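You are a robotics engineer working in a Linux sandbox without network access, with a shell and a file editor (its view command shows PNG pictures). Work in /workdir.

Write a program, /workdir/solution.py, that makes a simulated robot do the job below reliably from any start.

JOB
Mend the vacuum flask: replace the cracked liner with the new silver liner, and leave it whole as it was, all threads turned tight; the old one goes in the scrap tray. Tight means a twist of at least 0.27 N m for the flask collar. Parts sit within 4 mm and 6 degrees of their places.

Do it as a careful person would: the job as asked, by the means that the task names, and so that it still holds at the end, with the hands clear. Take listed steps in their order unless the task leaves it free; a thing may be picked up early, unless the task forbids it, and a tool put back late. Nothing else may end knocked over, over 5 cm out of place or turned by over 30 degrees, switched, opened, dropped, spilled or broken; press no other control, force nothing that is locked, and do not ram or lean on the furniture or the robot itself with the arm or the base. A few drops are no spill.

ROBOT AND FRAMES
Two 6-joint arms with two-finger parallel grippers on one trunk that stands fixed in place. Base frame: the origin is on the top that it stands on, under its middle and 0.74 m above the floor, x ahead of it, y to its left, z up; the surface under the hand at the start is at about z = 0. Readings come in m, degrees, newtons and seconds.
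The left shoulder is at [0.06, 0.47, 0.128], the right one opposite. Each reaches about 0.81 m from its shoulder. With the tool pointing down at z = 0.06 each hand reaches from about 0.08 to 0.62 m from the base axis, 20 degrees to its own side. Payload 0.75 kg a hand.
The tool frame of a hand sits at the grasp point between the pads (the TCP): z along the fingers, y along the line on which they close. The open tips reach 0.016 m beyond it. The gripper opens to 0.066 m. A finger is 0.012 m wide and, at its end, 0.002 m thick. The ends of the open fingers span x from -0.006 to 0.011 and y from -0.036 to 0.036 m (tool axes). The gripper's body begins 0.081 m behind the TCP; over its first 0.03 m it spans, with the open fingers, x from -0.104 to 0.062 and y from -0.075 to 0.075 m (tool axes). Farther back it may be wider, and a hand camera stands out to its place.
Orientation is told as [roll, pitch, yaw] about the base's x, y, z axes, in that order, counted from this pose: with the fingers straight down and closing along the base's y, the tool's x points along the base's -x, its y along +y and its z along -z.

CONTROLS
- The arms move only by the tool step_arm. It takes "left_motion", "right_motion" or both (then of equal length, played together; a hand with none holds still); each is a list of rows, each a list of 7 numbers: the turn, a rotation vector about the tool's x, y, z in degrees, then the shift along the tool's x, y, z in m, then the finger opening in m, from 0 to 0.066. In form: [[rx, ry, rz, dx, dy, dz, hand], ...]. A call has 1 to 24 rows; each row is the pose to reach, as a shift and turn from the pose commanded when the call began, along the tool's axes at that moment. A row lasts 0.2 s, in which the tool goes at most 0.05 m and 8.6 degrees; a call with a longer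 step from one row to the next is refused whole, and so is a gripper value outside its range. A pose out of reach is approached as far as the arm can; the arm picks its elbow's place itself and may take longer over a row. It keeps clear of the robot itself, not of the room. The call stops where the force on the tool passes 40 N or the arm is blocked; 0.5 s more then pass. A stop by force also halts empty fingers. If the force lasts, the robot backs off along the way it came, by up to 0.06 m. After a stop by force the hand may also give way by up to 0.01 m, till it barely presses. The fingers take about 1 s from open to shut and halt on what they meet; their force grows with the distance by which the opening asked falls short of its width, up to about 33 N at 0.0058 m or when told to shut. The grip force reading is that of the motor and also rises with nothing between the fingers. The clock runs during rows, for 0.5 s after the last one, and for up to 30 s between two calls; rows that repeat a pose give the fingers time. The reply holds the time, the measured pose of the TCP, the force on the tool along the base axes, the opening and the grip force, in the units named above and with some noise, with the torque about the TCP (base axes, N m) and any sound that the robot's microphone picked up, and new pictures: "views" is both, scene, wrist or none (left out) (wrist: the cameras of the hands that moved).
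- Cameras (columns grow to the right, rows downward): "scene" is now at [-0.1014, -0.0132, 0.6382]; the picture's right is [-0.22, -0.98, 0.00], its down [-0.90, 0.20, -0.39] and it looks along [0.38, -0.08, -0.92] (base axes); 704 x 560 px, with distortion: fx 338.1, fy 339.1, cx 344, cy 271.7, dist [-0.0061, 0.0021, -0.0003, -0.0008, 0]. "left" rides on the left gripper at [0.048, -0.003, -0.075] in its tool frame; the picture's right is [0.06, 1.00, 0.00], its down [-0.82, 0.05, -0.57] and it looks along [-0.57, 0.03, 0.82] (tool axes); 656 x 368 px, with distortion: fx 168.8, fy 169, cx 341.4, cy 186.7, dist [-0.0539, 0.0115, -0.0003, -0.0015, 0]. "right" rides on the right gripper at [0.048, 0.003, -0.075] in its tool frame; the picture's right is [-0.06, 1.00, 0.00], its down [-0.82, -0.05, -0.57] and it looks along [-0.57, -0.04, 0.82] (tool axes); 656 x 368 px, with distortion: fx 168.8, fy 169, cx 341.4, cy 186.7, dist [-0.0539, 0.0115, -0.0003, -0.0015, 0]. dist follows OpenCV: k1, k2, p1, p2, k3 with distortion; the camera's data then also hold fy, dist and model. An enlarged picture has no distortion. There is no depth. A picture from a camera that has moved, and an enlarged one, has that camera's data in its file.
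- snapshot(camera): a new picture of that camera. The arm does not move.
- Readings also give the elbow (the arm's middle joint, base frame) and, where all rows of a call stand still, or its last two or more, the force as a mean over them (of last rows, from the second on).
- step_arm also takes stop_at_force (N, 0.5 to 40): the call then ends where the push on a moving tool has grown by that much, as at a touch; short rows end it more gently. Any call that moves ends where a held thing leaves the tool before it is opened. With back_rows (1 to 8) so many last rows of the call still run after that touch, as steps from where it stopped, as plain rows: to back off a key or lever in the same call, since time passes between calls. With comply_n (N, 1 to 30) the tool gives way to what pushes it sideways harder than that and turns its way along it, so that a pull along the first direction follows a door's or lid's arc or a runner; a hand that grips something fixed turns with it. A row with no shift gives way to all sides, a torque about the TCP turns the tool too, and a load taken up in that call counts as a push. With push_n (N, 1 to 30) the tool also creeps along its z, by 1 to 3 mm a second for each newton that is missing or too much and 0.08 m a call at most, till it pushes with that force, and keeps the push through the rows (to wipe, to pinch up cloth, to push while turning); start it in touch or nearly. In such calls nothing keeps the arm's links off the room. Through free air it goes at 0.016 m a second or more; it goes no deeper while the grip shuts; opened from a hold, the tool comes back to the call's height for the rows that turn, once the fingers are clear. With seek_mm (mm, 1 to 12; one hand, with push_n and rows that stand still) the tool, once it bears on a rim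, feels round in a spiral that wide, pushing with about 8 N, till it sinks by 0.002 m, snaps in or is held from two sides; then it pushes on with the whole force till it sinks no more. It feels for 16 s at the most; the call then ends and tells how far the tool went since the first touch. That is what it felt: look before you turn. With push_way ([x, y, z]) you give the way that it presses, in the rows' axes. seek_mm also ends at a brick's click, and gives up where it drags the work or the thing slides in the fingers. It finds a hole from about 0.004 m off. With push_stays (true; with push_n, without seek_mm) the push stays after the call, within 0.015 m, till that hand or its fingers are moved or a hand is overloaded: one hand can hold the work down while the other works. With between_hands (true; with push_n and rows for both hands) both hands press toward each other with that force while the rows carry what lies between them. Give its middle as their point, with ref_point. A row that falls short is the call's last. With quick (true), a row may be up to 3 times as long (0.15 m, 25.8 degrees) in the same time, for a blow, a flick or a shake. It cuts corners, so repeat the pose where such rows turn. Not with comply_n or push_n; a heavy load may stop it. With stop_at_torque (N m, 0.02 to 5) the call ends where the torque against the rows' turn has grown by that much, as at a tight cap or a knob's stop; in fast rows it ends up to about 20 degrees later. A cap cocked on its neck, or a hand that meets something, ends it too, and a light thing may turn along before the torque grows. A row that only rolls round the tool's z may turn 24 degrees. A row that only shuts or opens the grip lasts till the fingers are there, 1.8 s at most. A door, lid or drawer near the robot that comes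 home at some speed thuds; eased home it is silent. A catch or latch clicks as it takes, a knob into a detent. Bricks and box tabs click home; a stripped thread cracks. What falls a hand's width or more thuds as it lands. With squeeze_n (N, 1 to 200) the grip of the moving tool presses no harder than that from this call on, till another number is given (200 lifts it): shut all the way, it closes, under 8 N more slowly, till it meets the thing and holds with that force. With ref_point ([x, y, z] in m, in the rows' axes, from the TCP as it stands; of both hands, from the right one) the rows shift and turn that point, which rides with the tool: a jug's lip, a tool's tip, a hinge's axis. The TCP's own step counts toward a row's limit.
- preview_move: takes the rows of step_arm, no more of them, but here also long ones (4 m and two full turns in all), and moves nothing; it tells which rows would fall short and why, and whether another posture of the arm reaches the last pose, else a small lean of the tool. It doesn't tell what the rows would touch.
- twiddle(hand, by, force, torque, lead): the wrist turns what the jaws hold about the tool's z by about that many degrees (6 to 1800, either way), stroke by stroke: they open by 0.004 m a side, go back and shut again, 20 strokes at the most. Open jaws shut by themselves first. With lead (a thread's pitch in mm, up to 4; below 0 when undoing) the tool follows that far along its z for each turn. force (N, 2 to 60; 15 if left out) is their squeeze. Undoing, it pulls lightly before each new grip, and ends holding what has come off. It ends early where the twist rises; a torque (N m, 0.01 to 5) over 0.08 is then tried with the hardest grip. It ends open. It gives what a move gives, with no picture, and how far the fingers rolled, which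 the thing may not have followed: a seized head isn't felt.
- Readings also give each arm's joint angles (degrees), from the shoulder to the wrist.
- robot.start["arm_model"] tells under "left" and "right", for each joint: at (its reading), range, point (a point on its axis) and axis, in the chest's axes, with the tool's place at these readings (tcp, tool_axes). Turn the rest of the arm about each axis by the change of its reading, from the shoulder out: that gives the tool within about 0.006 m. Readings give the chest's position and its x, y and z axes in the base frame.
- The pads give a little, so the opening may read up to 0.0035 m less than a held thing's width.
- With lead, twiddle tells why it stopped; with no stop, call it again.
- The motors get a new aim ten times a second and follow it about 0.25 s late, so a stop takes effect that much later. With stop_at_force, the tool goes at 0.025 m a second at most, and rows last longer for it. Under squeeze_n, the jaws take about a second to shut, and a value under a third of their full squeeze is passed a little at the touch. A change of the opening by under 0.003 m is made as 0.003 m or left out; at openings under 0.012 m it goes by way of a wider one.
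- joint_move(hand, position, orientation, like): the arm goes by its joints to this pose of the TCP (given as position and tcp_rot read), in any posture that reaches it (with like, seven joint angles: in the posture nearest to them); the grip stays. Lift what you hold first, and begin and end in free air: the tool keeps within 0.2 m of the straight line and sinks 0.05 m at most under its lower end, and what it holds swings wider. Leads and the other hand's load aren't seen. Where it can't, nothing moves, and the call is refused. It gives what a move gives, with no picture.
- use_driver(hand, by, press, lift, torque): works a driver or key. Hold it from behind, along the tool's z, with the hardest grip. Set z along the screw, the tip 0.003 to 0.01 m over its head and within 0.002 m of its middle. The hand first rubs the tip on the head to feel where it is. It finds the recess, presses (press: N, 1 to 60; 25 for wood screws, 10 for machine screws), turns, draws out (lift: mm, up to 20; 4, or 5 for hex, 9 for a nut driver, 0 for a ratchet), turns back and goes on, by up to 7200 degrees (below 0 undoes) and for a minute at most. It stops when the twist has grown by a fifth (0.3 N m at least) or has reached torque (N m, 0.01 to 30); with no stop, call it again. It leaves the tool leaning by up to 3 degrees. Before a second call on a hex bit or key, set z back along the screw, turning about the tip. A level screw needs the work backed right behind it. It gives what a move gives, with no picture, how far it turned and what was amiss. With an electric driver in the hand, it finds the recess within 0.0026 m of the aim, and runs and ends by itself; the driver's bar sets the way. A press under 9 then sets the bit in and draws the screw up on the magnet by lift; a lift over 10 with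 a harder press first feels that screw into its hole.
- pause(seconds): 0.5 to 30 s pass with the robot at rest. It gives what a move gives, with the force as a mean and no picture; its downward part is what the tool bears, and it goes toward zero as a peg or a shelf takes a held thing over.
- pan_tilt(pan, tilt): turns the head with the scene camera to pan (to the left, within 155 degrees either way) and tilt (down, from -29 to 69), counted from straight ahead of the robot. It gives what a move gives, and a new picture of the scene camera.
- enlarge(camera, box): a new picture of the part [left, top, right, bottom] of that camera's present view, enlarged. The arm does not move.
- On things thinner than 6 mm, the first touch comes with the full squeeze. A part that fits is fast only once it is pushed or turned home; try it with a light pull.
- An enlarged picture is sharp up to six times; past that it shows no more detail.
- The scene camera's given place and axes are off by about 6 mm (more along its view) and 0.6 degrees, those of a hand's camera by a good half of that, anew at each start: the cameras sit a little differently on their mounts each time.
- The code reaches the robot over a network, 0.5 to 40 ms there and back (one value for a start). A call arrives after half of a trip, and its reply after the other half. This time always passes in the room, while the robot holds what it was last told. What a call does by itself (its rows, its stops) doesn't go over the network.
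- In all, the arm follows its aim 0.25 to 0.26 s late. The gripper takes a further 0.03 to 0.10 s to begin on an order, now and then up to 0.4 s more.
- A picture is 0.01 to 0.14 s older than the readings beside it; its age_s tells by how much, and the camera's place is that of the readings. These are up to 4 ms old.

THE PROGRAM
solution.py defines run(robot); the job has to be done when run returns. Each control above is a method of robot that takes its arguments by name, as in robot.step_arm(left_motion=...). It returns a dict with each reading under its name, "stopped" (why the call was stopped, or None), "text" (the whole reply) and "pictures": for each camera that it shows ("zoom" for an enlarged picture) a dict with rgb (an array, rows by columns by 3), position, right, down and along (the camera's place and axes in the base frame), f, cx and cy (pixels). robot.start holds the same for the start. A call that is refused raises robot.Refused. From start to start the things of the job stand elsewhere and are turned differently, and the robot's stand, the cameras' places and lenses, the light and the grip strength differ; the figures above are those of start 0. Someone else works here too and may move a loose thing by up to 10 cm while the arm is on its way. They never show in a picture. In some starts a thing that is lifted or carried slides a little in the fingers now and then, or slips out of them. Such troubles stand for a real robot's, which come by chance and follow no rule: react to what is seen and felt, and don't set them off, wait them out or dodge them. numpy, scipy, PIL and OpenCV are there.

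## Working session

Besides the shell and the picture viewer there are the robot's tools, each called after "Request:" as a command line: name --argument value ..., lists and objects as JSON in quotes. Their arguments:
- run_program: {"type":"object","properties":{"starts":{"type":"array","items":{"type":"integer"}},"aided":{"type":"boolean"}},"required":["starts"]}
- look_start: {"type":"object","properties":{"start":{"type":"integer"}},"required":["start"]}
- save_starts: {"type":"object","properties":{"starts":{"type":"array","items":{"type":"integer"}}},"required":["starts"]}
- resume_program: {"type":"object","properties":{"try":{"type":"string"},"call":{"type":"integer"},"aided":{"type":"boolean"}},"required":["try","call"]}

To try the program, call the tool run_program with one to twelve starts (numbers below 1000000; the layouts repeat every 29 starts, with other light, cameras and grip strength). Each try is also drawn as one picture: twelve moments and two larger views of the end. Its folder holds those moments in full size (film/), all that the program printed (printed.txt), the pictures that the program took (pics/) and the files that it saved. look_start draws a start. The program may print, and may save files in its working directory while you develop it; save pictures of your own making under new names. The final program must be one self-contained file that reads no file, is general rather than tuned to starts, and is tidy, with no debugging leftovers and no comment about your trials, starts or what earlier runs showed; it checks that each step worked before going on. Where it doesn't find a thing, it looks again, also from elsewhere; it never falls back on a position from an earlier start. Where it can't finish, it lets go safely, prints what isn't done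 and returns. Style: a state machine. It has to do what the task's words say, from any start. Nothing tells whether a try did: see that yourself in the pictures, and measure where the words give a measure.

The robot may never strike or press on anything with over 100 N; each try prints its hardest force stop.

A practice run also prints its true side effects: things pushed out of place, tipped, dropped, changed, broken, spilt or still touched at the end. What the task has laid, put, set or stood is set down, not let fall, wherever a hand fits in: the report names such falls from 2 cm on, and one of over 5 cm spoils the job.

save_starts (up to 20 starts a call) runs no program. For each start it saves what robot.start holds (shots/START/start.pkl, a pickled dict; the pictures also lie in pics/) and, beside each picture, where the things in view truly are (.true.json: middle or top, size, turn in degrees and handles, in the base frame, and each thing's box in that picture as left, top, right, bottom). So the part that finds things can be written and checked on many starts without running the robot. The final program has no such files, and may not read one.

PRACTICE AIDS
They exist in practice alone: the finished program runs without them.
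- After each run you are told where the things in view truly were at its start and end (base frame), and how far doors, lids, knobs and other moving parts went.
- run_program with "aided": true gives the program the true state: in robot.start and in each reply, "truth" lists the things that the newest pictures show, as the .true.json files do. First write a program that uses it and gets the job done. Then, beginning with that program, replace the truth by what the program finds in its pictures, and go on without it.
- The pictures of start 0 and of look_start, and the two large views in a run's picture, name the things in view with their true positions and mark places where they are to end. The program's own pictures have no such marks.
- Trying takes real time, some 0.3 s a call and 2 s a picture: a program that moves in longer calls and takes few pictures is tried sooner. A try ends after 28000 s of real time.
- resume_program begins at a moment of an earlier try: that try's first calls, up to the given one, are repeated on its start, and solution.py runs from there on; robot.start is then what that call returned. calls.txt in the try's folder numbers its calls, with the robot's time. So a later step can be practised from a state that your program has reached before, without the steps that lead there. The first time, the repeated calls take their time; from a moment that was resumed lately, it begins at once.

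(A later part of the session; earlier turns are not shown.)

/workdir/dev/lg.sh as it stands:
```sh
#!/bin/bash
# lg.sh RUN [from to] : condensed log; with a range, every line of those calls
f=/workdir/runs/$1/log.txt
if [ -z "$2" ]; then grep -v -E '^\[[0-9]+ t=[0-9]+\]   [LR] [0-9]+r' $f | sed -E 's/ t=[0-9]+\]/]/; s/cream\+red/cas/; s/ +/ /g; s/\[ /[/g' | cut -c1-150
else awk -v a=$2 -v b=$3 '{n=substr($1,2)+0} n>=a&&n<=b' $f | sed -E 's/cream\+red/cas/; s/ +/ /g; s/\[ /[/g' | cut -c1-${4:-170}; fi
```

```bash
cd /workdir; dev/lg.sh 050_start8 150 170 200; echo; dev/lg.sh 050_start8 494 626 190 | grep -v "feel short"
```

```text
[150 t=251] R 4r p=[81.4 -130.5 208. ] q=[86.5 -4.2 98.7 -0.2 84.5 7.2] F=[0.6, 0.9, 3.9] Mz=-0.01 gap=66.0/0 
[151 t=253] R 4r p=[81.4 -130.6 202.2] q=[86.5 -4.1 99.8 -0.2 83.2 7.2] F=[-0.3, 0.0, 3.3] Mz=-0.04 gap=66.0/0 
[152 t=254] R 4r p=[81.5 -130.7 195.9] q=[86.5 -4. 100.9 -0.2 82. 7.2] F=[0.6, 1.1, 4.1] Mz=0.0 gap=66.0/0 
[153 t=255] R 4r p=[81.5 -130.4 189.5] q=[86.5 -3.8 101.9 -0.2 80.8 7.2] F=[0.8, 0.7, 4.0] Mz=-0.01 gap=66.0/0 
[153 t=255] > feel short -1.1 off [-0. -0.3 -1.1]
[154 t=257] R 6r p=[81.1 -130.6 189.3] q=[86.7 -3.8 102. -0.4 80.8 30.3] F=[0.4, 1.1, 1.7] Mz=0.01 gap=66.0/0 
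[155 t=257] fit#33 cream top=[84.2 -136. 188.8] d=[1.4 0.7 -2. ] ax=[0.4 -0.2] sup=0.83 sc=0.76
[156 t=259] R 4r p=[81.7 -130.8 189.2] q=[86.6 -3.8 102. -0.4 80.8 30.3] F=[-0.6, 4.3, 0.1] Mz=0.02 gap=66.0/0 
[157 t=260] R 4r p=[82.4 -131. 189. ] q=[86.2 -3.9 102. 0.1 80.8 29.9] F=[0.6, 4.2, 0.6] Mz=-0.01 gap=66.0/0 
[158 t=262] R 1r p=[82.4 -131.3 188.1] q=[86.1 -3.9 102.3 0.1 80.6 29.8] F=[0.0, 4.7, 0.6] Mz=-0.01 gap=48.0/29 {'squeeze_n': 200} 
[158 t=262] > grip_collar height 0.0
[159 t=265] R 14r p=[81.4 -133. 189.2] q=[86.3 -4.1 102.2 0.1 81. -75.6] F=[-0.8, 1.5, 6.4] Mz=-0.13 gap=47.7/29 
[160 t=268] R 13r p=[83. -134.5 190.3] q=[86.1 -4.3 102.2 -0.1 81.4 -160.6] F=[-1.2, -3.8, 2.2] Mz=-0.1 gap=47.7/29 
[161 t=270] R 4r p=[83. -134.5 190.4] q=[86.1 -4.3 102.2 0. 81.4 -160.7] F=[-0.2, 1.4, 1.8] Mz=0.0 gap=47.7/29 
[162 t=271] R 1r p=[83. -134.5 190.3] q=[86.1 -4.3 102.2 0. 81.4 -160.7] F=[0.6, 1.9, 0.7] Mz=-0.01 gap=65.7/0 {'squeeze_n': 200} 
[163 t=276] R 22r p=[84.1 -134.9 190.3] q=[85.9 -4.3 102.3 -0.1 81.4 9.8] F=[1.2, 0.0, -1.2] Mz=-0.04 gap=65.7/0 
[164 t=280] R 21r p=[83.3 -135. 190.3] q=[86. -4.3 102.3 0. 81.4 159.4] F=[-0.7, -0.3, -0.8] Mz=0.03 gap=65.7/0 
[165 t=280] fit#34 cream top=[86. -137.4 191.1] d=[1.8 -1.4 0.3] ax=[-0.3 -0.8] sup=0.72 sc=0.70
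[166 t=282] R 4r p=[84.8 -135.5 190.5] q=[85.7 -4.6 102.6 0. 81.1 159.4] F=[0.8, 7.2, 1.5] Mz=0.01 gap=65.7/0 
[167 t=284] R 4r p=[83.5 -135.6 192. ] q=[86. -4.9 102.7 0. 80.9 158.9] F=[1.7, 7.8, 2.9] Mz=-0.03 gap=65.7/0 
[168 t=285] R 1r p=[83.2 -135.6 192.5] q=[86. -5.1 102.7 0. 80.8 158.8] F=[1.7, 5.1, 0.3] Mz=0.04 gap=49.0/29 {'squeeze_n': 200} 
[168 t=285] > grip_collar height 2.3
[169 t=290] R 22r p=[82.7 -135.1 194.8] q=[86.1 -5.3 102.6 0. 80.9 -11.2] F=[-0.5, 1.5, -1.9] Mz=-0.08 gap=49.0/29 
[170 t=294] R 21r p=[82.3 -137. 196.2] q=[86.1 -5.4 102.4 0.1 81.5 -160.7] F=[-0.2, 1.7, 1.6] Mz=-0.07 gap=49.0/29 

[494 t=816] R 4r p=[87.1 -125.7 200.7] q=[86.8 -5.8 102.1 -2.1 78.5 -7.5] F=[0.1, 6.6, 13.6] Mz=-0.02 gap=48.7/29 
[494 t=816] > lower short -0.1 target [92.2 -129.6 131.3]
[495 t=817] R 4r p=[87.1 -125.6 200.7] q=[86.8 -5.8 102.1 -2.2 78.5 -7.4] F=[0.0, 2.0, 3.4] Mz=-0.02 gap=48.7/29 
[496 t=818] R 1r p=[87.5 -125.3 200.7] q=[86.7 -5.8 102.1 -2.2 78.4 -7.4] F=[0.0, 1.6, 1.8] Mz=-0.03 gap=65.7/0 {'squeeze_n': 200} 
[497 t=820] R 5r p=[86.4 -126.3 207.7] q=[86.8 -6.2 101.3 -2.2 79.5 -7.4] F=[-0.4, 0.5, -4.1] Mz=0.09 gap=65.7/0 
[498 t=821] R 4r p=[86.3 -127. 212.2] q=[86.9 -6.4 100.6 -2.2 80.4 -7.4] F=[0.3, 0.8, -4.5] Mz=0.02 gap=65.7/0 
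[499 t=822] R 4r p=[86.8 -126.9 219.2] q=[86.8 -6.4 99.3 -2.2 81.7 -7.4] F=[0.0, -5.9, -4.1] Mz=0.01 gap=65.7/0 
[500 t=824] R 4r p=[85.6 -127.4 224.9] q=[86.9 -6.4 98.1 -2.2 83.2 -7.3] F=[0.0, -5.9, -4.6] Mz=0.02 gap=65.7/0 
[500 t=824] == FASTEN inside=['new liner', 'seal', 'collar']
[501 t=826] R 4r p=[84.4 -131.8 243.5] q=[87.3 -7.2 95.4 -2.5 86.8 -7.2] F=[0.4, 0.3, -4.8] Mz=-0.01 gap=65.7/0 
[502 t=826] fit#76 cream top=[92. -129.6 198.1] d=[2.1 3.8 8. ] ax=[-0.2 -0.2] sup=0.74 sc=0.67
[503 t=828] R 5r p=[88.2 -125.7 226.3] q=[86.5 -5.8 97.3 -2. 83.8 -7.8] F=[-0.5, 1.8, 3.8] Mz=-0.04 gap=65.7/0 
[504 t=829] R 4r p=[87.7 -125.5 222. ] q=[86.8 -5.6 97.8 -2.5 83.3 -7.5] F=[0.8, 1.7, 3.8] Mz=-0.02 gap=65.7/0 
[505 t=829] fit#77 cream top=[92.1 -129.7 198.2] d=[2.2 3.7 8.1] ax=[-0.3 -0.2] sup=0.74 sc=0.69
[506 t=831] R 4r p=[87.7 -125.9 215.5] q=[86.8 -5.6 99. -2.5 82.2 -7.5] F=[-1.5, 1.9, 3.2] Mz=0.0 gap=65.7/0 
[507 t=832] R 4r p=[87.9 -124.7 210.8] q=[86.8 -5.5 99.7 -2.5 81. -7.5] F=[-0.3, 1.4, 3.7] Mz=-0.04 gap=65.7/0 
[508 t=834] R 4r p=[88.4 -125. 204.5] q=[86.7 -5.3 100.8 -2.5 79.9 -7.5] F=[-0.5, 0.8, 4.6] Mz=0.01 gap=65.7/0 
[509 t=835] R 4r p=[88.4 -125.2 199.1] q=[86.7 -5.3 101.8 -2.5 78.9 -7.5] F=[0.3, 1.7, 4.2] Mz=0.01 gap=65.7/0 
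[510 t=840] R 23r p=[89.1 -125.7 199.2] q=[86.6 -5.3 101.9 -2.5 78.8 -159.4] F=[0.1, 2.9, 1.2] Mz=-0.04 gap=65.7/0 
[511 t=840] fit#78 cream top=[91.5 -131.3 197.7] d=[1.7 2.1 7.6] ax=[-0.6 -0.7] sup=0.72 sc=0.68
[512 t=842] R 4r p=[88.1 -130. 198.9] q=[86.7 -6.3 103. -2.5 78.4 -159.7] F=[0.5, 8.8, 1.9] Mz=-0.02 gap=65.7/0 
[513 t=844] R 1r p=[87.2 -129.9 198.8] q=[86.8 -6.3 103.1 -2.5 78.3 -159.6] F=[0.0, 6.4, 0.0] Mz=-0.04 gap=48.7/28 {'squeeze_n': 200} 
[513 t=844] > grip_collar height 9.0
[514 t=849] R 24r p=[85.8 -129.7 199.2] q=[86.9 -6.3 103. -2.2 78.4 -48.6] F=[-0.8, 1.8, 0.3] Mz=0.05 gap=49.0/29 {'stop_at_torque': 0.3} 
[515 t=854] R 23r p=[89.1 -129.3 198. ] q=[86.6 -6.3 103.2 -2.6 78.1 61. ] F=[0.1, -0.9, 1.0] Mz=0.05 gap=48.0/28 {'stop_at_torque': 0.3} 
[516 t=860] R 23r p=[86.8 -130. 196.5] q=[86.8 -6.3 103.5 -2.2 77.9 160. ] F=[-0.3, 1.5, 6.3] Mz=0.09 gap=48.4/28 {'stop_at_torque': 0.3} 
[517 t=861] R 4r p=[86.7 -130. 196.5] q=[86.8 -6.3 103.5 -2.2 77.9 160.2] F=[-0.4, -0.9, -0.3] Mz=0.09 gap=48.4/28 
[518 t=862] R 1r p=[86.8 -130.5 196.7] q=[86.8 -6.3 103.5 -2.2 78.1 160.2] F=[-0.7, -3.4, -3.2] Mz=0.01 gap=66.0/0 {'squeeze_n': 200} 
[519 t=867] R 22r p=[86.4 -131.3 197.1] q=[86.7 -6.4 103.4 -2.1 78.5 -10.2] F=[-1.2, -2.9, -3.6] Mz=-0.02 gap=66.0/0 
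[520 t=871] R 21r p=[87.2 -130.4 197.8] q=[86.7 -6.4 103.3 -2.2 78.3 -159.5] F=[-0.5, -0.1, -0.8] Mz=0.0 gap=66.0/0 
[521 t=871] fit#79 cream top=[89.2 -131.5 195.4] d=[-2.5 -0.3 5.1] ax=[-0.5 -2. ] sup=0.69 sc=0.68
[522 t=874] R 4r p=[84.6 -130.6 197. ] q=[87.1 -6.3 103.4 -2.2 78.2 -158.5] F=[0.3, 0.6, 4.2] Mz=0.01 gap=66.0/0 
[523 t=875] R 4r p=[84.6 -130.2 195.5] q=[87.1 -6.1 103.5 -2.2 78.2 -158.8] F=[-0.7, 0.2, 2.6] Mz=0.01 gap=66.0/0 
[524 t=876] R 1r p=[84.9 -129.9 195.4] q=[87.1 -6.1 103.5 -2.3 78.1 -159. ] F=[0.0, -0.5, 3.6] Mz=0.05 gap=49.0/29 {'squeeze_n': 200} 
[524 t=876] > grip_collar height 6.8
[525 t=881] R 24r p=[85.8 -130.2 195.9] q=[87.1 -6.1 103.4 -2.5 78.3 -106.3] F=[0.4, 0.9, 1.4] Mz=-0.07 gap=49.0/29 {'stop_at_torque': 0.3} stopped in row 13 (right hand): the torque grew by
[526 t=882] R 4r p=[85.8 -130.3 196.2] q=[87.1 -6.1 103.3 -2.5 78.4 -106.5] F=[-0.4, -2.8, -8.4] Mz=-0.02 gap=49.0/29 
[527 t=884] R 1r p=[85.6 -129.7 197. ] q=[87.1 -6.1 103.1 -2.5 78.4 -106.5] F=[-0.2, 0.0, -3.0] Mz=-0.05 gap=66.0/0 {'squeeze_n': 200} 
[528 t=888] R 20r p=[85.2 -128.3 200.1] q=[87.1 -6.2 102.7 -2.3 78.5 26.7] F=[-0.2, 3.1, 0.0] Mz=-0.02 gap=66.0/0 
[529 t=888] fit#80 cream top=[91.5 -131.2 194.2] d=[2.3 0.2 4. ] ax=[0.7 -2.2] sup=0.74 sc=0.67
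[530 t=890] R 4r p=[88.4 -123.1 203.1] q=[86.6 -5.8 101.7 -2.3 78.2 25.7] F=[-0.6, -5.7, -1.5] Mz=0.0 gap=66.0/0 
[531 t=891] R 4r p=[89.4 -123.9 200. ] q=[86.1 -5.7 102.1 -1.7 78. 25.2] F=[-1.2, 0.7, 2.2] Mz=0.02 gap=66.0/0 
[532 t=893] R 4r p=[89.3 -126.8 196.1] q=[86.4 -5.6 102.7 -2.2 78.1 25.5] F=[0.7, 1.1, 3.3] Mz=0.01 gap=66.0/0 
[533 t=894] R 1r p=[89.1 -127.6 194.9] q=[86.4 -5.4 102.8 -2.2 78.3 25.6] F=[-0.3, -1.5, 2.4] Mz=0.0 gap=49.0/28 {'squeeze_n': 200} 
[533 t=894] > grip_collar height 5.6
[534 t=895] R 4r p=[89.2 -127.6 195. ] q=[86.4 -5.4 102.7 -2.2 78.4 25.6] F=[0.0, -1.7, -6.5] Mz=0.04 gap=49.0/29 
[535 t=896] R 1r p=[89.2 -127.6 195.1] q=[86.4 -5.4 102.7 -2.2 78.4 25.6] F=[-0.1, 1.4, 0.2] Mz=-0.03 gap=66.0/0 {'squeeze_n': 200} 
[536 t=901] R 20r p=[89.3 -127.8 195.4] q=[86.3 -5.5 102.7 -2.1 78.4 159.7] F=[0.4, 1.0, -0.2] Mz=0.02 gap=66.0/0 
[537 t=901] fit#81 cream top=[90.9 -133.4 193.9] d=[-0.4 -2.3 3.6] ax=[0.2 -2.7] sup=0.69 sc=0.69
[538 t=903] R 4r p=[88.9 -130.8 196.9] q=[86.4 -6.4 103.5 -2.2 78.1 159.7] F=[1.7, 7.7, 2.7] Mz=0.0 gap=66.0/0 
[539 t=904] R 4r p=[88.9 -132. 195. ] q=[86.4 -6.6 104. -2.2 77.8 159.7] F=[0.2, 8.0, 2.1] Mz=-0.01 gap=66.0/0 
[540 t=906] R 1r p=[88.5 -133. 194.9] q=[86.4 -6.8 104.3 -2.1 77.5 159.7] F=[0.7, 4.6, -0.1] Mz=0.02 gap=48.7/29 {'squeeze_n': 200} 
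[540 t=906] > grip_collar height 5.3
[541 t=911] R 22r p=[84.2 -130.2 197.9] q=[86.8 -7. 103.9 -1.4 77.3 -10. ] F=[0.1, 4.8, -0.6] Mz=-0.04 gap=48.0/28 
[542 t=916] R 21r p=[85.1 -133.1 198.2] q=[86.6 -7. 103.9 -1.6 78. -160.1] F=[-1.5, 3.2, 0.4] Mz=-0.08 gap=48.0/28 
[543 t=917] R 4r p=[85.1 -133.1 198.2] q=[86.6 -7.1 103.9 -1.6 78. -160.1] F=[0.1, 1.5, 0.6] Mz=-0.05 gap=48.0/27 
[544 t=918] R 1r p=[85.1 -133.1 198.2] q=[86.6 -7.1 103.9 -1.6 78. -160.3] F=[1.0, 2.5, 1.1] Mz=0.02 gap=66.0/0 {'squeeze_n': 200} 
[545 t=919] R 4r p=[85. -133.3 198.1] q=[86.6 -7.1 104. -1.6 78. -160.3] F=[1.1, 4.8, 1.8] Mz=0.04 gap=66.0/0 
[546 t=919] fit#82 cream top=[89.9 -134.1 197.3] d=[-0.8 -0.8 7.2] ax=[-1.8 -2.1] sup=0.67 sc=0.66
[547 t=921] R 4r p=[85.5 -134.9 197.3] q=[86.8 -6.9 104. -2.1 78.6 -160.1] F=[-0.5, -7.0, -4.5] Mz=0.01 gap=66.0/0 
[548 t=923] R 4r p=[85.2 -133.3 198.3] q=[86.9 -6.6 103.5 -2.1 78.7 -160. ] F=[-0.4, -6.8, -4.0] Mz=0.02 gap=66.0/0 
[549 t=924] R 4r p=[85.6 -130.5 198.6] q=[87.1 -6.5 103.2 -2.4 78.4 -159.8] F=[-0.7, -3.7, -0.6] Mz=-0.03 gap=66.0/0 
[550 t=925] R 4r p=[85.3 -133.8 198.1] q=[87.1 -6.8 103.7 -2.4 78.6 -159.8] F=[-0.4, 8.4, 0.6] Mz=-0.01 gap=66.0/0 
[551 t=926] R 4r p=[85.1 -134.4 198.2] q=[87.1 -6.8 103.7 -2.4 78.8 -159.8] F=[-0.3, -7.2, -3.6] Mz=0.01 gap=66.0/0 
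[552 t=928] R 4r p=[85.7 -131.4 198.8] q=[87.1 -6.4 103.1 -2.4 78.8 -159.7] F=[-0.6, -6.3, -3.3] Mz=0.02 gap=66.0/0 
[553 t=929] R 4r p=[86.2 -133.6 197.9] q=[86.7 -6.9 103.8 -2. 78.3 -160. ] F=[-0.5, 7.2, 2.4] Mz=-0.04 gap=66.0/0 
[554 t=930] R 4r p=[86. -134.7 198.2] q=[86.9 -6.8 103.7 -2.3 78.8 -160.3] F=[0.4, -6.1, -3.6] Mz=0.0 gap=66.0/0 
[555 t=932] R 4r p=[86. -131.8 198.8] q=[86.9 -6.6 103.3 -2.3 78.6 -160. ] F=[0.0, -7.1, -2.4] Mz=0.0 gap=66.0/0 
[556 t=933] R 1r p=[86.5 -131.5 198.9] q=[86.9 -6.5 103.2 -2.4 78.6 -160. ] F=[-0.4, -9.8, 0.4] Mz=0.0 gap=47.7/29 {'squeeze_n': 200} 
[556 t=933] > grip_collar height 8.7
[557 t=940] R 24r p=[86.7 -131.9 198.1] q=[86.8 -6.5 103.3 -2.3 78.6 -49.4] F=[-0.6, 2.2, 4.3] Mz=0.06 gap=48.0/29 {'stop_at_torque': 0.3} 
[558 t=945] R 23r p=[89.1 -131.6 196.9] q=[86.7 -6.5 103.6 -2.8 78.1 60.1] F=[0.1, 4.7, 10.0] Mz=0.09 gap=47.7/28 {'stop_at_torque': 0.3} 
[559 t=950] R 23r p=[86.9 -133. 195.5] q=[86.8 -6.5 103.9 -2.3 78.1 159.3] F=[-0.3, 1.3, 4.3] Mz=0.1 gap=48.0/29 {'stop_at_torque': 0.3} 
[560 t=952] R 4r p=[86.9 -133. 195.5] q=[86.7 -6.5 103.9 -2.2 78.1 159.3] F=[-1.0, 0.3, 0.8] Mz=-0.04 gap=48.0/29 
[561 t=952] R 1r p=[87.3 -133. 195.6] q=[86.7 -6.5 103.9 -2.2 78.1 159.2] F=[-1.2, -0.6, -0.9] Mz=0.02 gap=66.0/0 {'squeeze_n': 200} 
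[562 t=957] R 22r p=[88.5 -133.3 195.8] q=[86.5 -6.6 103.9 -2.3 78.4 -10.9] F=[1.0, 1.3, -0.1] Mz=-0.01 gap=66.0/0 
[563 t=962] R 21r p=[88.3 -132.8 195.9] q=[86.5 -6.6 103.9 -2.3 78.2 -159.9] F=[0.1, 2.7, 1.6] Mz=-0.04 gap=66.0/0 
[564 t=962] fit#83 cream top=[89. -134.8 194. ] d=[-1.1 -1. 3.9] ax=[-1.3 -3.1] sup=0.69 sc=0.66
[565 t=964] R 4r p=[85.7 -133.8 195.4] q=[87. -6.9 104.3 -2.3 77.8 -159.6] F=[0.9, 8.4, 2.1] Mz=0.02 gap=66.0/0 
[566 t=965] R 4r p=[85.4 -132.8 195.4] q=[87. -6.9 104.3 -2.3 77.6 -159.1] F=[0.0, -6.1, -1.5] Mz=0.02 gap=66.0/0 
[567 t=967] R 1r p=[85.3 -131.8 194.8] q=[87.1 -6.6 104.1 -2.4 77.7 -159. ] F=[1.6, -3.8, 0.2] Mz=-0.02 gap=49.0/29 {'squeeze_n': 200} 
[567 t=967] > grip_collar height 5.3
[568 t=974] R 24r p=[85.3 -131.6 194.3] q=[87.1 -6.5 104.2 -2.4 77.5 -48.1] F=[0.6, -0.1, -0.4] Mz=0.1 gap=49.0/29 {'stop_at_torque': 0.3} 
[569 t=979] R 23r p=[87.3 -131.4 193.4] q=[87. -6.5 104.3 -2.7 77.3 61.2] F=[0.8, -0.1, 0.7] Mz=0.07 gap=49.0/29 {'stop_at_torque': 0.3} 
[570 t=984] R 23r p=[85. -131.9 191.8] q=[87.2 -6.5 104.6 -2.4 77.1 160.4] F=[-0.5, -0.7, 2.7] Mz=0.09 gap=49.0/29 {'stop_at_torque': 0.3} 
[571 t=985] R 4r p=[85. -131.8 191.9] q=[87.1 -6.5 104.6 -2.4 77.1 160.5] F=[0.4, -0.8, -0.2] Mz=0.03 gap=49.0/29 
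[572 t=986] R 1r p=[85. -131.9 192. ] q=[87.1 -6.5 104.5 -2.4 77.2 160.5] F=[-0.2, -1.3, -1.9] Mz=0.0 gap=66.0/0 {'squeeze_n': 200} 
[573 t=991] R 22r p=[85. -132.1 192.3] q=[87.1 -6.5 104.4 -2.4 77.3 -10.3] F=[0.0, 1.4, 1.1] Mz=-0.02 gap=66.0/0 
[574 t=996] R 21r p=[84.7 -132. 192.5] q=[87.2 -6.5 104.4 -2.4 77.3 -159.7] F=[-0.6, 0.6, 0.9] Mz=-0.05 gap=66.0/0 
[575 t=996] fit#84 cream top=[88.2 -134.5 191.1] d=[-0.9 0.1 1.1] ax=[-1.3 -3.3] sup=0.70 sc=0.70
[576 t=998] R 4r p=[84.5 -133.3 191.4] q=[87.2 -6.6 104.8 -2.4 77.3 -159.9] F=[0.8, 8.1, 2.4] Mz=0.01 gap=66.0/0 
[577 t=999] R 1r p=[84.4 -133.4 191.4] q=[87.2 -6.6 104.8 -2.4 77.3 -159.9] F=[1.2, 6.9, 0.9] Mz=0.06 gap=48.4/29 {'squeeze_n': 200} 
[577 t=999] > grip_collar height 2.4
[578 t=1002] R 24r p=[83.8 -132.6 191.4] q=[87.5 -6.6 104.8 -2.5 77.1 -124.7] F=[-0.4, 1.0, -0.1] Mz=-0.15 gap=48.4/28 {'stop_at_torque': 0.3} stopped in row 9 (right hand): the torque grew 
[579 t=1004] R 4r p=[83.8 -132.7 191.4] q=[87.4 -6.6 104.8 -2.5 77.1 -124.7] F=[-0.6, 1.5, 0.6] Mz=-0.1 gap=48.4/29 
[580 t=1005] R 1r p=[83.8 -132.6 191.5] q=[87.4 -6.6 104.8 -2.5 77.1 -125.1] F=[-0.3, -2.2, -2.0] Mz=-0.03 gap=66.0/0 {'squeeze_n': 200} 
[581 t=1010] R 22r p=[82.8 -132.3 191.9] q=[87.5 -6.6 104.7 -2.4 77.1 27.5] F=[-0.5, 0.4, 0.2] Mz=-0.02 gap=66.0/0 
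[582 t=1010] fit#85 cream top=[89.6 -133.2 191.2] d=[1.5 1.3 1.3] ax=[0.1 -3.3] sup=0.76 sc=0.71
[583 t=1012] R 4r p=[86.4 -127.6 190.4] q=[86.7 -5.4 103.6 -1.9 77.5 26. ] F=[-0.5, -7.0, -3.9] Mz=-0.03 gap=66.0/0 
[584 t=1013] R 4r p=[87.8 -127.8 192.3] q=[86.6 -5.5 103.4 -2.2 77.7 26.4] F=[0.0, 0.6, -3.9] Mz=0.03 gap=66.0/0 
[585 t=1015] R 1r p=[88.5 -127.9 193.2] q=[86.6 -5.6 103.3 -2.4 77.7 26.4] F=[-0.4, 2.7, 0.0] Mz=0.11 gap=48.0/28 {'squeeze_n': 200} 
[585 t=1015] > grip_collar height 2.6
[586 t=1016] R 4r p=[88.5 -127.9 193.1] q=[86.6 -5.6 103.4 -2.4 77.7 26.4] F=[0.4, 2.2, 0.4] Mz=0.02 gap=48.0/29 
[587 t=1017] R 1r p=[88.5 -127.6 193.1] q=[86.6 -5.6 103.4 -2.4 77.6 26.4] F=[0.1, 3.5, 1.0] Mz=-0.04 gap=66.0/0 {'squeeze_n': 200} 
[588 t=1021] R 20r p=[88.8 -127.1 193. ] q=[86.6 -5.7 103.4 -2.4 77.3 159.8] F=[-0.3, 5.0, 2.0] Mz=0.02 gap=66.0/0 
[589 t=1021] fit#86 cream top=[89.5 -135.2 190.9] d=[0.1 -2.1 0.8] ax=[-0.3 -3.8] sup=0.68 sc=0.71
[590 t=1024] R 4r p=[85.7 -134.2 192.1] q=[87. -6.8 104.9 -2.5 77.3 160.3] F=[1.9, 7.9, 0.4] Mz=0.04 gap=66.0/0 
[591 t=1025] R 4r p=[85.9 -134.2 191.8] q=[86.7 -6.8 104.9 -2. 77.2 160. ] F=[-1.1, -5.2, -1.3] Mz=-0.01 gap=66.0/0 
[592 t=1026] R 4r p=[88.1 -132.6 192. ] q=[86.6 -6.5 104.5 -2.3 77.3 159.4] F=[-0.5, -6.4, -3.4] Mz=-0.01 gap=66.0/0 
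[593 t=1028] R 4r p=[87. -134.8 191.5] q=[86.8 -6.9 105. -2.3 77.3 160.1] F=[0.8, 8.1, 2.3] Mz=0.04 gap=66.0/0 
[594 t=1029] R 4r p=[87. -132.8 191.8] q=[86.8 -6.9 105. -2.3 76.7 159.9] F=[0.0, -5.3, -0.9] Mz=0.01 gap=66.0/0 
[595 t=1030] R 4r p=[85.5 -133.2 191.1] q=[86.7 -6.7 104.9 -1.9 77. 159.4] F=[-1.1, -6.2, -3.4] Mz=0.0 gap=66.0/0 
[596 t=1031] R 4r p=[87. -133.7 192.4] q=[86.7 -6.7 104.7 -2.3 77.4 159.9] F=[-0.1, -6.2, -3.5] Mz=-0.01 gap=66.0/0 
[597 t=1033] R 1r p=[87. -133.5 192.8] q=[86.7 -6.6 104.5 -2.3 77.6 159.9] F=[-1.7, -2.4, 0.4] Mz=-0.01 gap=48.7/29 {'squeeze_n': 200} 
[597 t=1033] > grip_collar height 2.3
[598 t=1038] R 22r p=[86.2 -132.8 194.7] q=[86.8 -6.7 104.3 -2.1 77.6 -9.7] F=[-0.1, 3.6, 2.0] Mz=-0.05 gap=48.0/27 
[599 t=1043] R 21r p=[86.9 -135.2 195.7] q=[86.7 -6.8 104.2 -2.3 78.4 -159.6] F=[-0.6, -0.7, -2.2] Mz=-0.12 gap=48.0/26 
[600 t=1044] R 4r p=[87. -135.2 195.6] q=[86.7 -6.8 104.2 -2.3 78.4 -159.6] F=[0.3, 5.3, 4.6] Mz=-0.06 gap=48.0/26 
[601 t=1045] R 1r p=[87.2 -136. 195.5] q=[86.7 -6.8 104.2 -2.3 78.6 -159.7] F=[-1.0, -0.2, -2.6] Mz=0.02 gap=66.0/0 {'squeeze_n': 200} 
[602 t=1046] R 4r p=[87.2 -136. 195.6] q=[86.7 -6.8 104.2 -2.3 78.6 -159.7] F=[0.5, 2.1, 0.5] Mz=-0.04 gap=66.0/0 
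[603 t=1046] fit#87 cream top=[89.6 -136.7 195.4] d=[0.3 -1.6 5.5] ax=[-3.2 -2.6] sup=0.71 sc=0.67
[604 t=1048] R 4r p=[86.4 -135.7 196.8] q=[86.8 -7.3 104.5 -2.3 78. -159.6] F=[0.7, 7.7, 4.1] Mz=0.02 gap=66.0/0 
[605 t=1050] R 4r p=[84.2 -135.1 196.1] q=[87. -7.1 104.4 -1.9 78. -159.4] F=[-0.8, -6.5, -4.0] Mz=0.04 gap=66.0/0 
[606 t=1051] R 4r p=[85.6 -134.6 196.6] q=[87. -6.9 104.1 -2.3 78.3 -159.2] F=[0.1, -5.2, -2.7] Mz=0.03 gap=66.0/0 
[607 t=1052] R 1r p=[86.8 -134.7 196.7] q=[86.8 -6.9 104.1 -2.2 78.3 -159.4] F=[-1.9, -1.8, -0.1] Mz=-0.06 gap=48.0/29 {'squeeze_n': 200} 
[607 t=1052] > grip_collar height 6.8
[608 t=1059] R 24r p=[87.9 -133.2 195.6] q=[86.7 -6.9 104.3 -2.5 77.6 -48.5] F=[0.1, 4.6, 0.1] Mz=0.06 gap=48.0/29 {'stop_at_torque': 0.3} 
[609 t=1064] R 23r p=[89.3 -134.1 194.7] q=[86.5 -6.9 104.5 -2.6 77.7 61. ] F=[0.7, 7.1, 4.9] Mz=0.04 gap=47.7/29 {'stop_at_torque': 0.3} 
[610 t=1069] R 23r p=[86.8 -134.4 193.1] q=[86.7 -6.9 104.7 -2.2 77.4 148.9] F=[0.3, -0.8, 1.3] Mz=-0.28 gap=47.7/29 {'stop_at_torque': 0.3} stopped in row 19 (right hand): the torque grew b
[611 t=1070] R 4r p=[86.9 -134.5 193.1] q=[86.7 -6.9 104.8 -2.2 77.4 148.8] F=[-0.7, 1.6, 1.6] Mz=-0.12 gap=47.7/28 
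[612 t=1071] R 1r p=[87.7 -134.2 193.1] q=[86.7 -6.9 104.8 -2.4 77.4 148.2] F=[-0.3, -0.6, -1.0] Mz=-0.05 gap=65.7/0 {'squeeze_n': 200} 
[613 t=1075] R 18r p=[87.9 -134.6 193.1] q=[86.6 -6.9 104.8 -2.4 77.6 26.4] F=[-0.1, -0.5, -0.3] Mz=-0.01 gap=65.7/0 
[614 t=1075] fit#88 cream top=[89.6 -134.7 191.2] d=[-0.2 1.8 1.3] ax=[-1.7 -3.1] sup=0.71 sc=0.72
[615 t=1077] R 4r p=[88.4 -130.3 191.7] q=[86.6 -6. 104. -2.4 77.6 26. ] F=[-0.7, -5.4, -2.9] Mz=0.0 gap=65.7/0 
[616 t=1079] R 4r p=[88.7 -128.2 191.8] q=[86.6 -5.6 103.6 -2.4 77.6 25.8] F=[-0.6, -6.7, -3.7] Mz=0.0 gap=65.7/0 
[617 t=1080] R 4r p=[86.9 -131.2 190.2] q=[86.6 -5.8 104.1 -1.9 77.6 25.8] F=[-0.4, 7.6, 2.4] Mz=-0.03 gap=65.7/0 
[618 t=1081] R 4r p=[88.2 -130.5 192.4] q=[86.6 -6. 103.9 -2.4 77.6 26.4] F=[0.9, -0.1, -3.6] Mz=0.03 gap=65.7/0 
[619 t=1083] R 4r p=[88.2 -129.1 192.7] q=[86.6 -5.9 103.8 -2.3 77.4 26. ] F=[-0.8, -4.6, -0.6] Mz=0.01 gap=65.7/0 
[620 t=1084] R 1r p=[88.2 -128.9 192.1] q=[86.6 -5.8 103.7 -2.3 77.4 26. ] F=[-0.8, -3.3, 0.3] Mz=0.0 gap=48.4/29 {'squeeze_n': 200} 
[620 t=1084] > grip_collar height 2.6
[621 t=1086] R 4r p=[88.2 -128.8 192.1] q=[86.6 -5.8 103.7 -2.3 77.5 26. ] F=[0.2, -0.5, -0.4] Mz=0.0 gap=48.4/29 
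[622 t=1086] R 1r p=[88.6 -128.9 192.2] q=[86.6 -5.8 103.7 -2.3 77.5 25.9] F=[-0.1, -1.2, -0.5] Mz=-0.01 gap=65.4/0 {'squeeze_n': 200} 
[623 t=1091] R 20r p=[88.7 -128.7 192.6] q=[86.5 -5.8 103.7 -2.4 77.4 159.9] F=[-0.2, 0.8, 1.3] Mz=0.03 gap=65.4/0 
[624 t=1091] fit#89 cream top=[88.7 -136.8 191. ] d=[-0.9 -2.1 1. ] ax=[-2.2 -3.7] sup=0.69 sc=0.71
[625 t=1093] R 4r p=[87. -135.4 191.8] q=[86.8 -7. 105.1 -2.4 77.3 159.8] F=[0.7, 8.3, 3.4] Mz=0.01 gap=65.4/0 
[626 t=1095] R 1r p=[86.6 -136. 192.1] q=[86.8 -7.2 105.2 -2.4 77.2 159.6] F=[1.1, 6.8, -0.3] Mz=0.04 gap=49.0/29 {'squeeze_n': 200} 
[626 t=1095] > grip_collar height 2.4
```

```bash
cd /workdir; grep -E "^\[(525|578|610) " runs/050_start8/log.txt | cut -c150-420; echo S5; dev/lg.sh 050_start5 505 552 150 | grep -v "feel short" | cut -c1-140 | tail -42; echo S7; dev/lg.sh 050_start7 622 634 150 | cut -c1-140; echo S8;  dev/lg.sh 050_start8 710 717 150 | cut -c1-140; echo S9;  dev/lg.sh 050_start9 964 972 150 | cut -c1-140
```

```text
0.3} stopped in row 13 (right hand): the torque grew by the amount asked; the commanded pose is now the measured one stopped in row 13 (right hand): the torque grew by the amount asked; the commanded pose is now the measured one
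': 0.3} stopped in row 9 (right hand): the torque grew by the amount asked; the commanded pose is now the measured one stopped in row 9 (right hand): the torque grew by the amount asked; the commanded pose is now the measured one
 stopped in row 19 (right hand): the torque grew by the amount asked; the commanded pose is now the measured one stopped in row 19 (right hand): the torque grew by the amount asked; the commanded pose is now the measured one
S5
[519 t=881] R 1r p=[185.5 -103.5 196. ] q=[72.9 4.8 90.3 -3.6 83.7 -158.7] F=[-2.3, -6.6, -0.8] Mz=0.02 gap=47.8/33 {'squeeze_n': 200} 
[519 t=881] > grip_collar height 4.7
[520 t=888] R 24r p=[186. -101.6 195.3] q=[73. 4.8 90.4 -3.6 83.1 -47.8] F=[0.4, 4.8, 0.7] Mz=0.08 gap=47.8/33 {'stop_at_torque': 0.3} 
[521 t=893] R 23r p=[187.1 -102.9 193.8] q=[72.8 4.9 90.6 -3.6 83.1 61.8] F=[0.4, 3.3, -0.6] Mz=0.05 gap=47.8/33 {'stop_at_torque': 0.3} 
[522 t=898] R 23r p=[185. -102.8 192.5] q=[73. 4.8 91. -3.5 82.8 160.9] F=[-1.2, 3.3, 7.1] Mz=0.1 gap=47.8/33 {'stop_at_torque': 0.3} 
[523 t=899] R 4r p=[185.1 -102.8 192.5] q=[73. 4.8 91. -3.5 82.8 161.1] F=[0.1, 0.3, 0.4] Mz=-0.01 gap=47.8/33 
[524 t=900] R 1r p=[185.1 -102.7 192.6] q=[72.9 4.8 91. -3.5 82.8 161.1] F=[-0.2, 0.7, -1.1] Mz=0.0 gap=65.8/0 {'squeeze_n': 200} 
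[525 t=905] R 22r p=[185.9 -102.2 193.4] q=[72.8 4.8 90.9 -3.4 82.8 -9.8] F=[-0.6, -1.8, -2.7] Mz=-0.02 gap=65.8/0 
[526 t=910] R 21r p=[186.1 -102.3 193.7] q=[72.8 4.8 90.8 -3.4 82.8 -159.7] F=[0.0, -2.4, -2.2] Mz=0.0 gap=65.8/0 
[527 t=910] fit#87 cream top=[178.4 -102.1 189.7] d=[-3. 1.8 0.1] ax=[0.2 -0.7] sup=0.72 sc=0.67
[528 t=912] R 4r p=[184.7 -102.6 190.4] q=[73.1 5.2 90.9 -3.7 83. -158.9] F=[-1.0, -1.9, 1.4] Mz=0.02 gap=65.8/0 
[529 t=914] R 4r p=[182.1 -102.9 194.1] q=[73.5 4.6 90.9 -3.6 83.1 -159. ] F=[2.3, 8.2, 2.4] Mz=-0.03 gap=65.8/0 
[530 t=915] R 4r p=[183.9 -101. 194.7] q=[73.1 4.7 90.7 -3.3 82.8 -159.4] F=[-2.5, -7.3, -3.4] Mz=0.0 gap=65.8/0 
[531 t=916] R 4r p=[183.7 -101.6 192.6] q=[73.3 4.9 90.8 -3.7 82.9 -158.9] F=[1.0, 0.8, 2.5] Mz=0.01 gap=65.8/0 
[532 t=918] R 1r p=[183.6 -101.8 192.2] q=[73.3 4.9 90.8 -3.7 82.9 -158.9] F=[1.0, 2.2, 7.6] Mz=-0.01 gap=48.8/33 {'squeeze_n': 200} 
[532 t=918] > grip_collar height 0.9
[533 t=926] R 24r p=[180.4 -99. 191.8] q=[73.7 4.9 90.9 -3.4 82.4 -50.4] F=[-1.5, 3.0, -2.1] Mz=0.54 gap=48.0/30 {'stop_at_torque': 0.3} 
[534 t=930] R 23r p=[179.8 -102.4 196.7] q=[73.7 4.2 90.9 -3.3 83.1 11.8] F=[1.1, 2.0, 2.7] Mz=-0.03 gap=0.0/25 {'stop_at_torque': 0.3} stop
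[534 t=930] !! TROUBLE the right arm was stopped in row 13 (right hand): the held thing left the tool; the commanded pose is now the measure
[534 t=930] == RECOVER inside=['new liner', 'seal', 'collar']
[535 t=931] R 4r p=[179.5 -102.5 197.1] q=[73.6 4.2 90.9 -3.2 83.2 11.7] F=[-0.7, 0.6, -2.0] Mz=-0.01 gap=0.0/25 
[536 t=932] R 4r p=[179.6 -102.4 197.5] q=[73.6 4.2 90.8 -3.2 83.2 11.7] F=[-0.4, 0.7, -2.1] Mz=0.01 gap=0.0/25 
[537 t=934] R 1r p=[178.7 -101.9 198.6] q=[73.6 4. 90.8 -3. 83.2 11.7] F=[0.6, 2.7, -1.7] Mz=0.04 gap=66.0/0 {'squeeze_n': 200} 
[538 t=936] R 8r p=[179.7 -104.7 250.4] q=[73.4 2.8 82.5 -2.9 91.5 11.3] F=[-0.6, -0.2, -4.6] Mz=0.02 gap=66.0/0 
[539 t=937] R 4r p=[179.6 -104.7 251.6] q=[73.4 3. 82.1 -2.8 92. 11.4] F=[-1.1, -5.2, -2.4] Mz=0.01 gap=66.0/0 
[540 t=939] R 4r p=[179.3 -102.2 246.9] q=[73.5 3.5 82.2 -2.8 91.5 12.1] F=[1.2, 1.6, 3.0] Mz=0.03 gap=66.0/0 
[541 t=940] R 1r p=[179.2 -102.2 246.6] q=[73.5 3.5 82.3 -2.8 91.5 12.1] F=[0.6, 0.5, 3.9] Mz=0.02 gap=66.0/0 {'squeeze_n': 200} 
[541 t=940] == SURVEY inside=['new liner', 'seal', 'collar']
[542 t=943] R 13r p=[287.5 -430.5 339.7] q=[12.7 -21.1 89.6 -3.4 110.4 12.3] F=[5.7, 1.2, 4.3] Mz=0.03 gap=66.0/0 
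[544 t=944] fit#88 tarnish top=[76.2 155.7 183.3] d=[1.8 -0.4 3.7] ax=[-0.1 0.4] sup=0.74 sc=0.74
[544 t=944] > find_part cracked liner True [74.5 156.2 3.6]
[544 t=944] == FASTEN inside=['new liner', 'seal', 'collar']
[545 t=949] R 13r p=[184.7 -101.1 250.2] q=[73.5 4.8 79.9 -4.2 93.6 73.3] F=[-1.6, -6.8, -4.1] Mz=-0.02 gap=66.0/0 
[546 t=950] R 4r p=[186.1 -101.3 246.1] q=[73.3 5. 80.5 -4.2 93.1 72.7] F=[0.5, 2.1, 2.7] Mz=-0.01 gap=66.0/0 
[547 t=950] fit#89 cream top=[179. -81. 192.6] d=[0.6 21.1 3. ] ax=[-0.9 -1.4] sup=0.56 sc=0.53
[548 t=953] R 5r p=[185.9 -80. 219.6] q=[74. 9. 80.2 -3.9 89.6 73.4] F=[-1.6, -7.8, -2.3] Mz=0.01 gap=66.0/0 
[549 t=954] R 4r p=[186.5 -78.4 217.6] q=[74. 9.2 80.3 -3.8 89.2 73.7] F=[0.0, 2.0, 4.1] Mz=0.0 gap=66.0/0 
[550 t=955] R 4r p=[187.1 -79.7 217.3] q=[73.5 9.2 80.4 -3.1 89.4 73.3] F=[0.9, 6.6, 0.4] Mz=-0.02 gap=66.0/0 
[551 t=955] fit#90 cream top=[180.1 -80.5 192.7] d=[1.6 21.6 3.1] ax=[0.1 -0.8] sup=0.47 sc=0.48
[551 t=955] !! TROUBLE the collar is not where it should be
[551 t=955] == RECOVER inside=['new liner', 'seal', 'collar']
[552 t=958] R 4r p=[187.2 -79.7 217.6] q=[73.5 9.2 80.4 -3.1 89.4 73.3] F=[0.1, -0.1, -0.6] Mz=0.0 gap=66.0/0 
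S7
[622 t=1029] R 1r p=[208. -123.9 194.1] q=[68.6 2.6 93.4 -3.4 82.7 -160.2] F=[-1.4, -3.2, 0.0] Mz=0.03 gap=48.7/28 {'squeeze_n': 200} 
[622 t=1029] > grip_collar height 4.6
[623 t=1034] R 24r p=[206.9 -123. 193.5] q=[68.9 2.7 93.5 -3.6 82.4 -49.3] F=[1.0, 2.2, 0.4] Mz=0.08 gap=48.7/28 {'stop_at_torque': 0.3} 
[624 t=1040] R 23r p=[208.3 -123.5 192. ] q=[68.8 2.7 93.7 -3.7 82.2 60.4] F=[1.1, 1.3, -0.8] Mz=0.06 gap=48.7/28 {'stop_at_torque': 0.3} 
[625 t=1045] R 23r p=[207.6 -124.2 190.6] q=[68.8 2.7 94. -3.6 82. 159.2] F=[0.3, 2.2, 0.7] Mz=0.09 gap=48.7/28 {'stop_at_torque': 0.3} 
[626 t=1046] R 4r p=[207.6 -124.2 190.6] q=[68.8 2.7 94. -3.6 82. 159.2] F=[0.7, 3.2, 0.7] Mz=0.01 gap=48.7/28 
[627 t=1047] R 1r p=[206.9 -124.8 191. ] q=[68.9 2.7 94. -3.6 82.3 159. ] F=[0.7, -0.7, -2.4] Mz=-0.01 gap=65.8/0 {'squeeze_n': 200} 
[628 t=1052] R 22r p=[206.5 -125.3 192.1] q=[68.9 2.6 93.8 -3.6 82.7 -11.3] F=[0.0, -3.2, -4.0] Mz=-0.02 gap=65.8/0 
[629 t=1057] R 21r p=[206.4 -125.2 192.4] q=[68.9 2.6 93.8 -3.6 82.6 -159.9] F=[0.2, 1.0, 0.3] Mz=-0.01 gap=65.8/0 
[630 t=1057] fit#96 cream top=[203.6 -125.4 189.8] d=[-0.6 0.6 -0.2] ax=[-0. -0.3] sup=0.77 sc=0.76
[631 t=1059] R 4r p=[207.2 -123.6 191.1] q=[68.9 2.7 94. -3.6 82.1 -160.1] F=[-0.2, 0.5, 3.7] Mz=-0.02 gap=65.8/0 
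[632 t=1061] R 1r p=[207.2 -123.5 189.8] q=[68.7 2.8 94. -3.3 82.1 -160.4] F=[-1.9, -1.5, 1.9] Mz=-0.01 gap=48.4/28 {'squeeze_n': 200} 
[632 t=1061] > grip_collar height 0.8
[633 t=1068] R 24r p=[204.4 -121.5 189.5] q=[69.1 2.9 94. -3. 81.9 -51.8] F=[-1.4, 2.3, -2.4] Mz=0.51 gap=47.9/26 {'stop_at_torque': 0.3} 
[634 t=1072] R 23r p=[202.9 -123.8 192.7] q=[69. 2.3 94.1 -2.8 82.3 19.2] F=[0.0, -0.7, 3.8] Mz=-0.04 gap=0.0/21 {'stop_at_torque': 0.3} sto
[634 t=1072] !! TROUBLE the right arm was stopped in row 15 (right hand): the held thing left the tool; the commanded pose is now the measur
[634 t=1072] == RECOVER inside=['new liner', 'seal', 'collar']
S8
[710 t=1285] R 4r p=[81.7 -133.4 195. ] q=[87.4 -7. 104.5 -1.9 77.5 157.8] F=[0.9, -2.2, -0.2] Mz=0.05 gap=48.7/28 
[711 t=1286] R 1r p=[81.6 -133.3 195.2] q=[87.5 -7. 104.5 -1.9 77.5 157.8] F=[0.6, -1.7, -2.0] Mz=0.05 gap=65.7/0 {'squeeze_n': 200} 
[712 t=1291] R 22r p=[80.9 -134. 195.8] q=[87.4 -7.1 104.4 -1.6 77.8 -11.9] F=[-0.5, -1.4, -1.4] Mz=0.0 gap=65.7/0 
[713 t=1296] R 21r p=[81.5 -133.4 196.3] q=[87.3 -7.1 104.3 -1.7 77.7 -160.2] F=[-0.4, -1.3, -2.1] Mz=0.01 gap=65.7/0 
[714 t=1296] fit#100 cream top=[83.5 -134.8 192.9] d=[-3.1 1.5 3.2] ax=[-2.4 -4.4] sup=0.69 sc=0.71
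[715 t=1298] R 4r p=[79.7 -133.4 193.2] q=[87.9 -6.6 104.5 -2.2 77.7 -159.5] F=[1.4, 1.4, 3.9] Mz=-0.02 gap=65.7/0 
[716 t=1299] R 1r p=[79.7 -133.4 192.9] q=[87.9 -6.6 104.5 -2.2 77.7 -159.5] F=[0.8, -0.1, 7.1] Mz=-0.01 gap=48.0/29 {'squeeze_n': 200} 
[716 t=1299] > grip_collar height 4.3
[717 t=1307] R 24r p=[71.3 -129.3 195.7] q=[88.7 -6.7 104. -0.9 77.1 -64.3] F=[-1.6, 3.7, -0.7] Mz=0.06 gap=0.0/23 {'stop_at_torque': 0.3} s
[717 t=1307] !! TROUBLE the right arm was stopped in row 22 (right hand): the held thing left the tool; the commanded pose is now the measur
[717 t=1307] == RECOVER inside=['new liner', 'seal', 'collar']
S9
[964 t=1673] R 23r p=[150. -117. 191.7] q=[75.8 -0.5 97.6 -0.2 80.1 158.2] F=[-0.1, -3.0, 0.1] Mz=0.43 gap=48.8/33 {'stop_at_torque': 0.3} 
[965 t=1674] R 4r p=[149.9 -117. 191.7] q=[75.8 -0.5 97.6 -0.2 80.1 158.2] F=[-0.7, 0.0, -2.0] Mz=0.02 gap=48.8/33 
[966 t=1675] R 1r p=[150.1 -116.9 191.8] q=[75.8 -0.5 97.6 -0.2 80. 158.2] F=[-0.8, 0.8, -1.3] Mz=-0.04 gap=65.8/0 {'squeeze_n': 200} 
[967 t=1680] R 22r p=[151.2 -116. 192.6] q=[75.8 -0.5 97.5 -0.4 79.8 -11.3] F=[0.6, 4.7, 2.1] Mz=0.01 gap=65.8/0 
[968 t=1685] R 21r p=[151.2 -116.2 192.9] q=[75.8 -0.6 97.5 -0.4 79.9 -159.5] F=[-0.9, -2.5, -3.2] Mz=-0.05 gap=65.8/0 
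[969 t=1685] fit#117 cream top=[151.3 -113.6 190.1] d=[-1.3 1.2 2.3] ax=[-1.3 -3.4] sup=0.79 sc=0.75
[970 t=1687] R 4r p=[148.4 -116.9 191. ] q=[76. -0.3 97.5 -0.2 80.4 -159. ] F=[-0.8, -0.9, 0.8] Mz=-0.01 gap=65.8/0 
[971 t=1689] R 1r p=[148.1 -116.8 190.6] q=[76.1 -0.2 97.5 -0.2 80.3 -159. ] F=[1.1, 2.4, 6.8] Mz=0.02 gap=47.9/33 {'squeeze_n': 200} 
[971 t=1689] > grip_collar height 2.1
[972 t=1695] R 24r p=[136.5 -107. 195.1] q=[77.3 -0.4 97. 1.4 79. -53.4] F=[-3.0, 2.3, -2.2] Mz=0.01 gap=0.0/26 {'stop_at_torque': 0.3} stop
[972 t=1695] !! TROUBLE the right arm was stopped in row 24 (right hand): the held thing left the tool; the commanded pose is now the measur
[972 t=1695] == RECOVER inside=['new liner', 'seal', 'collar']
```

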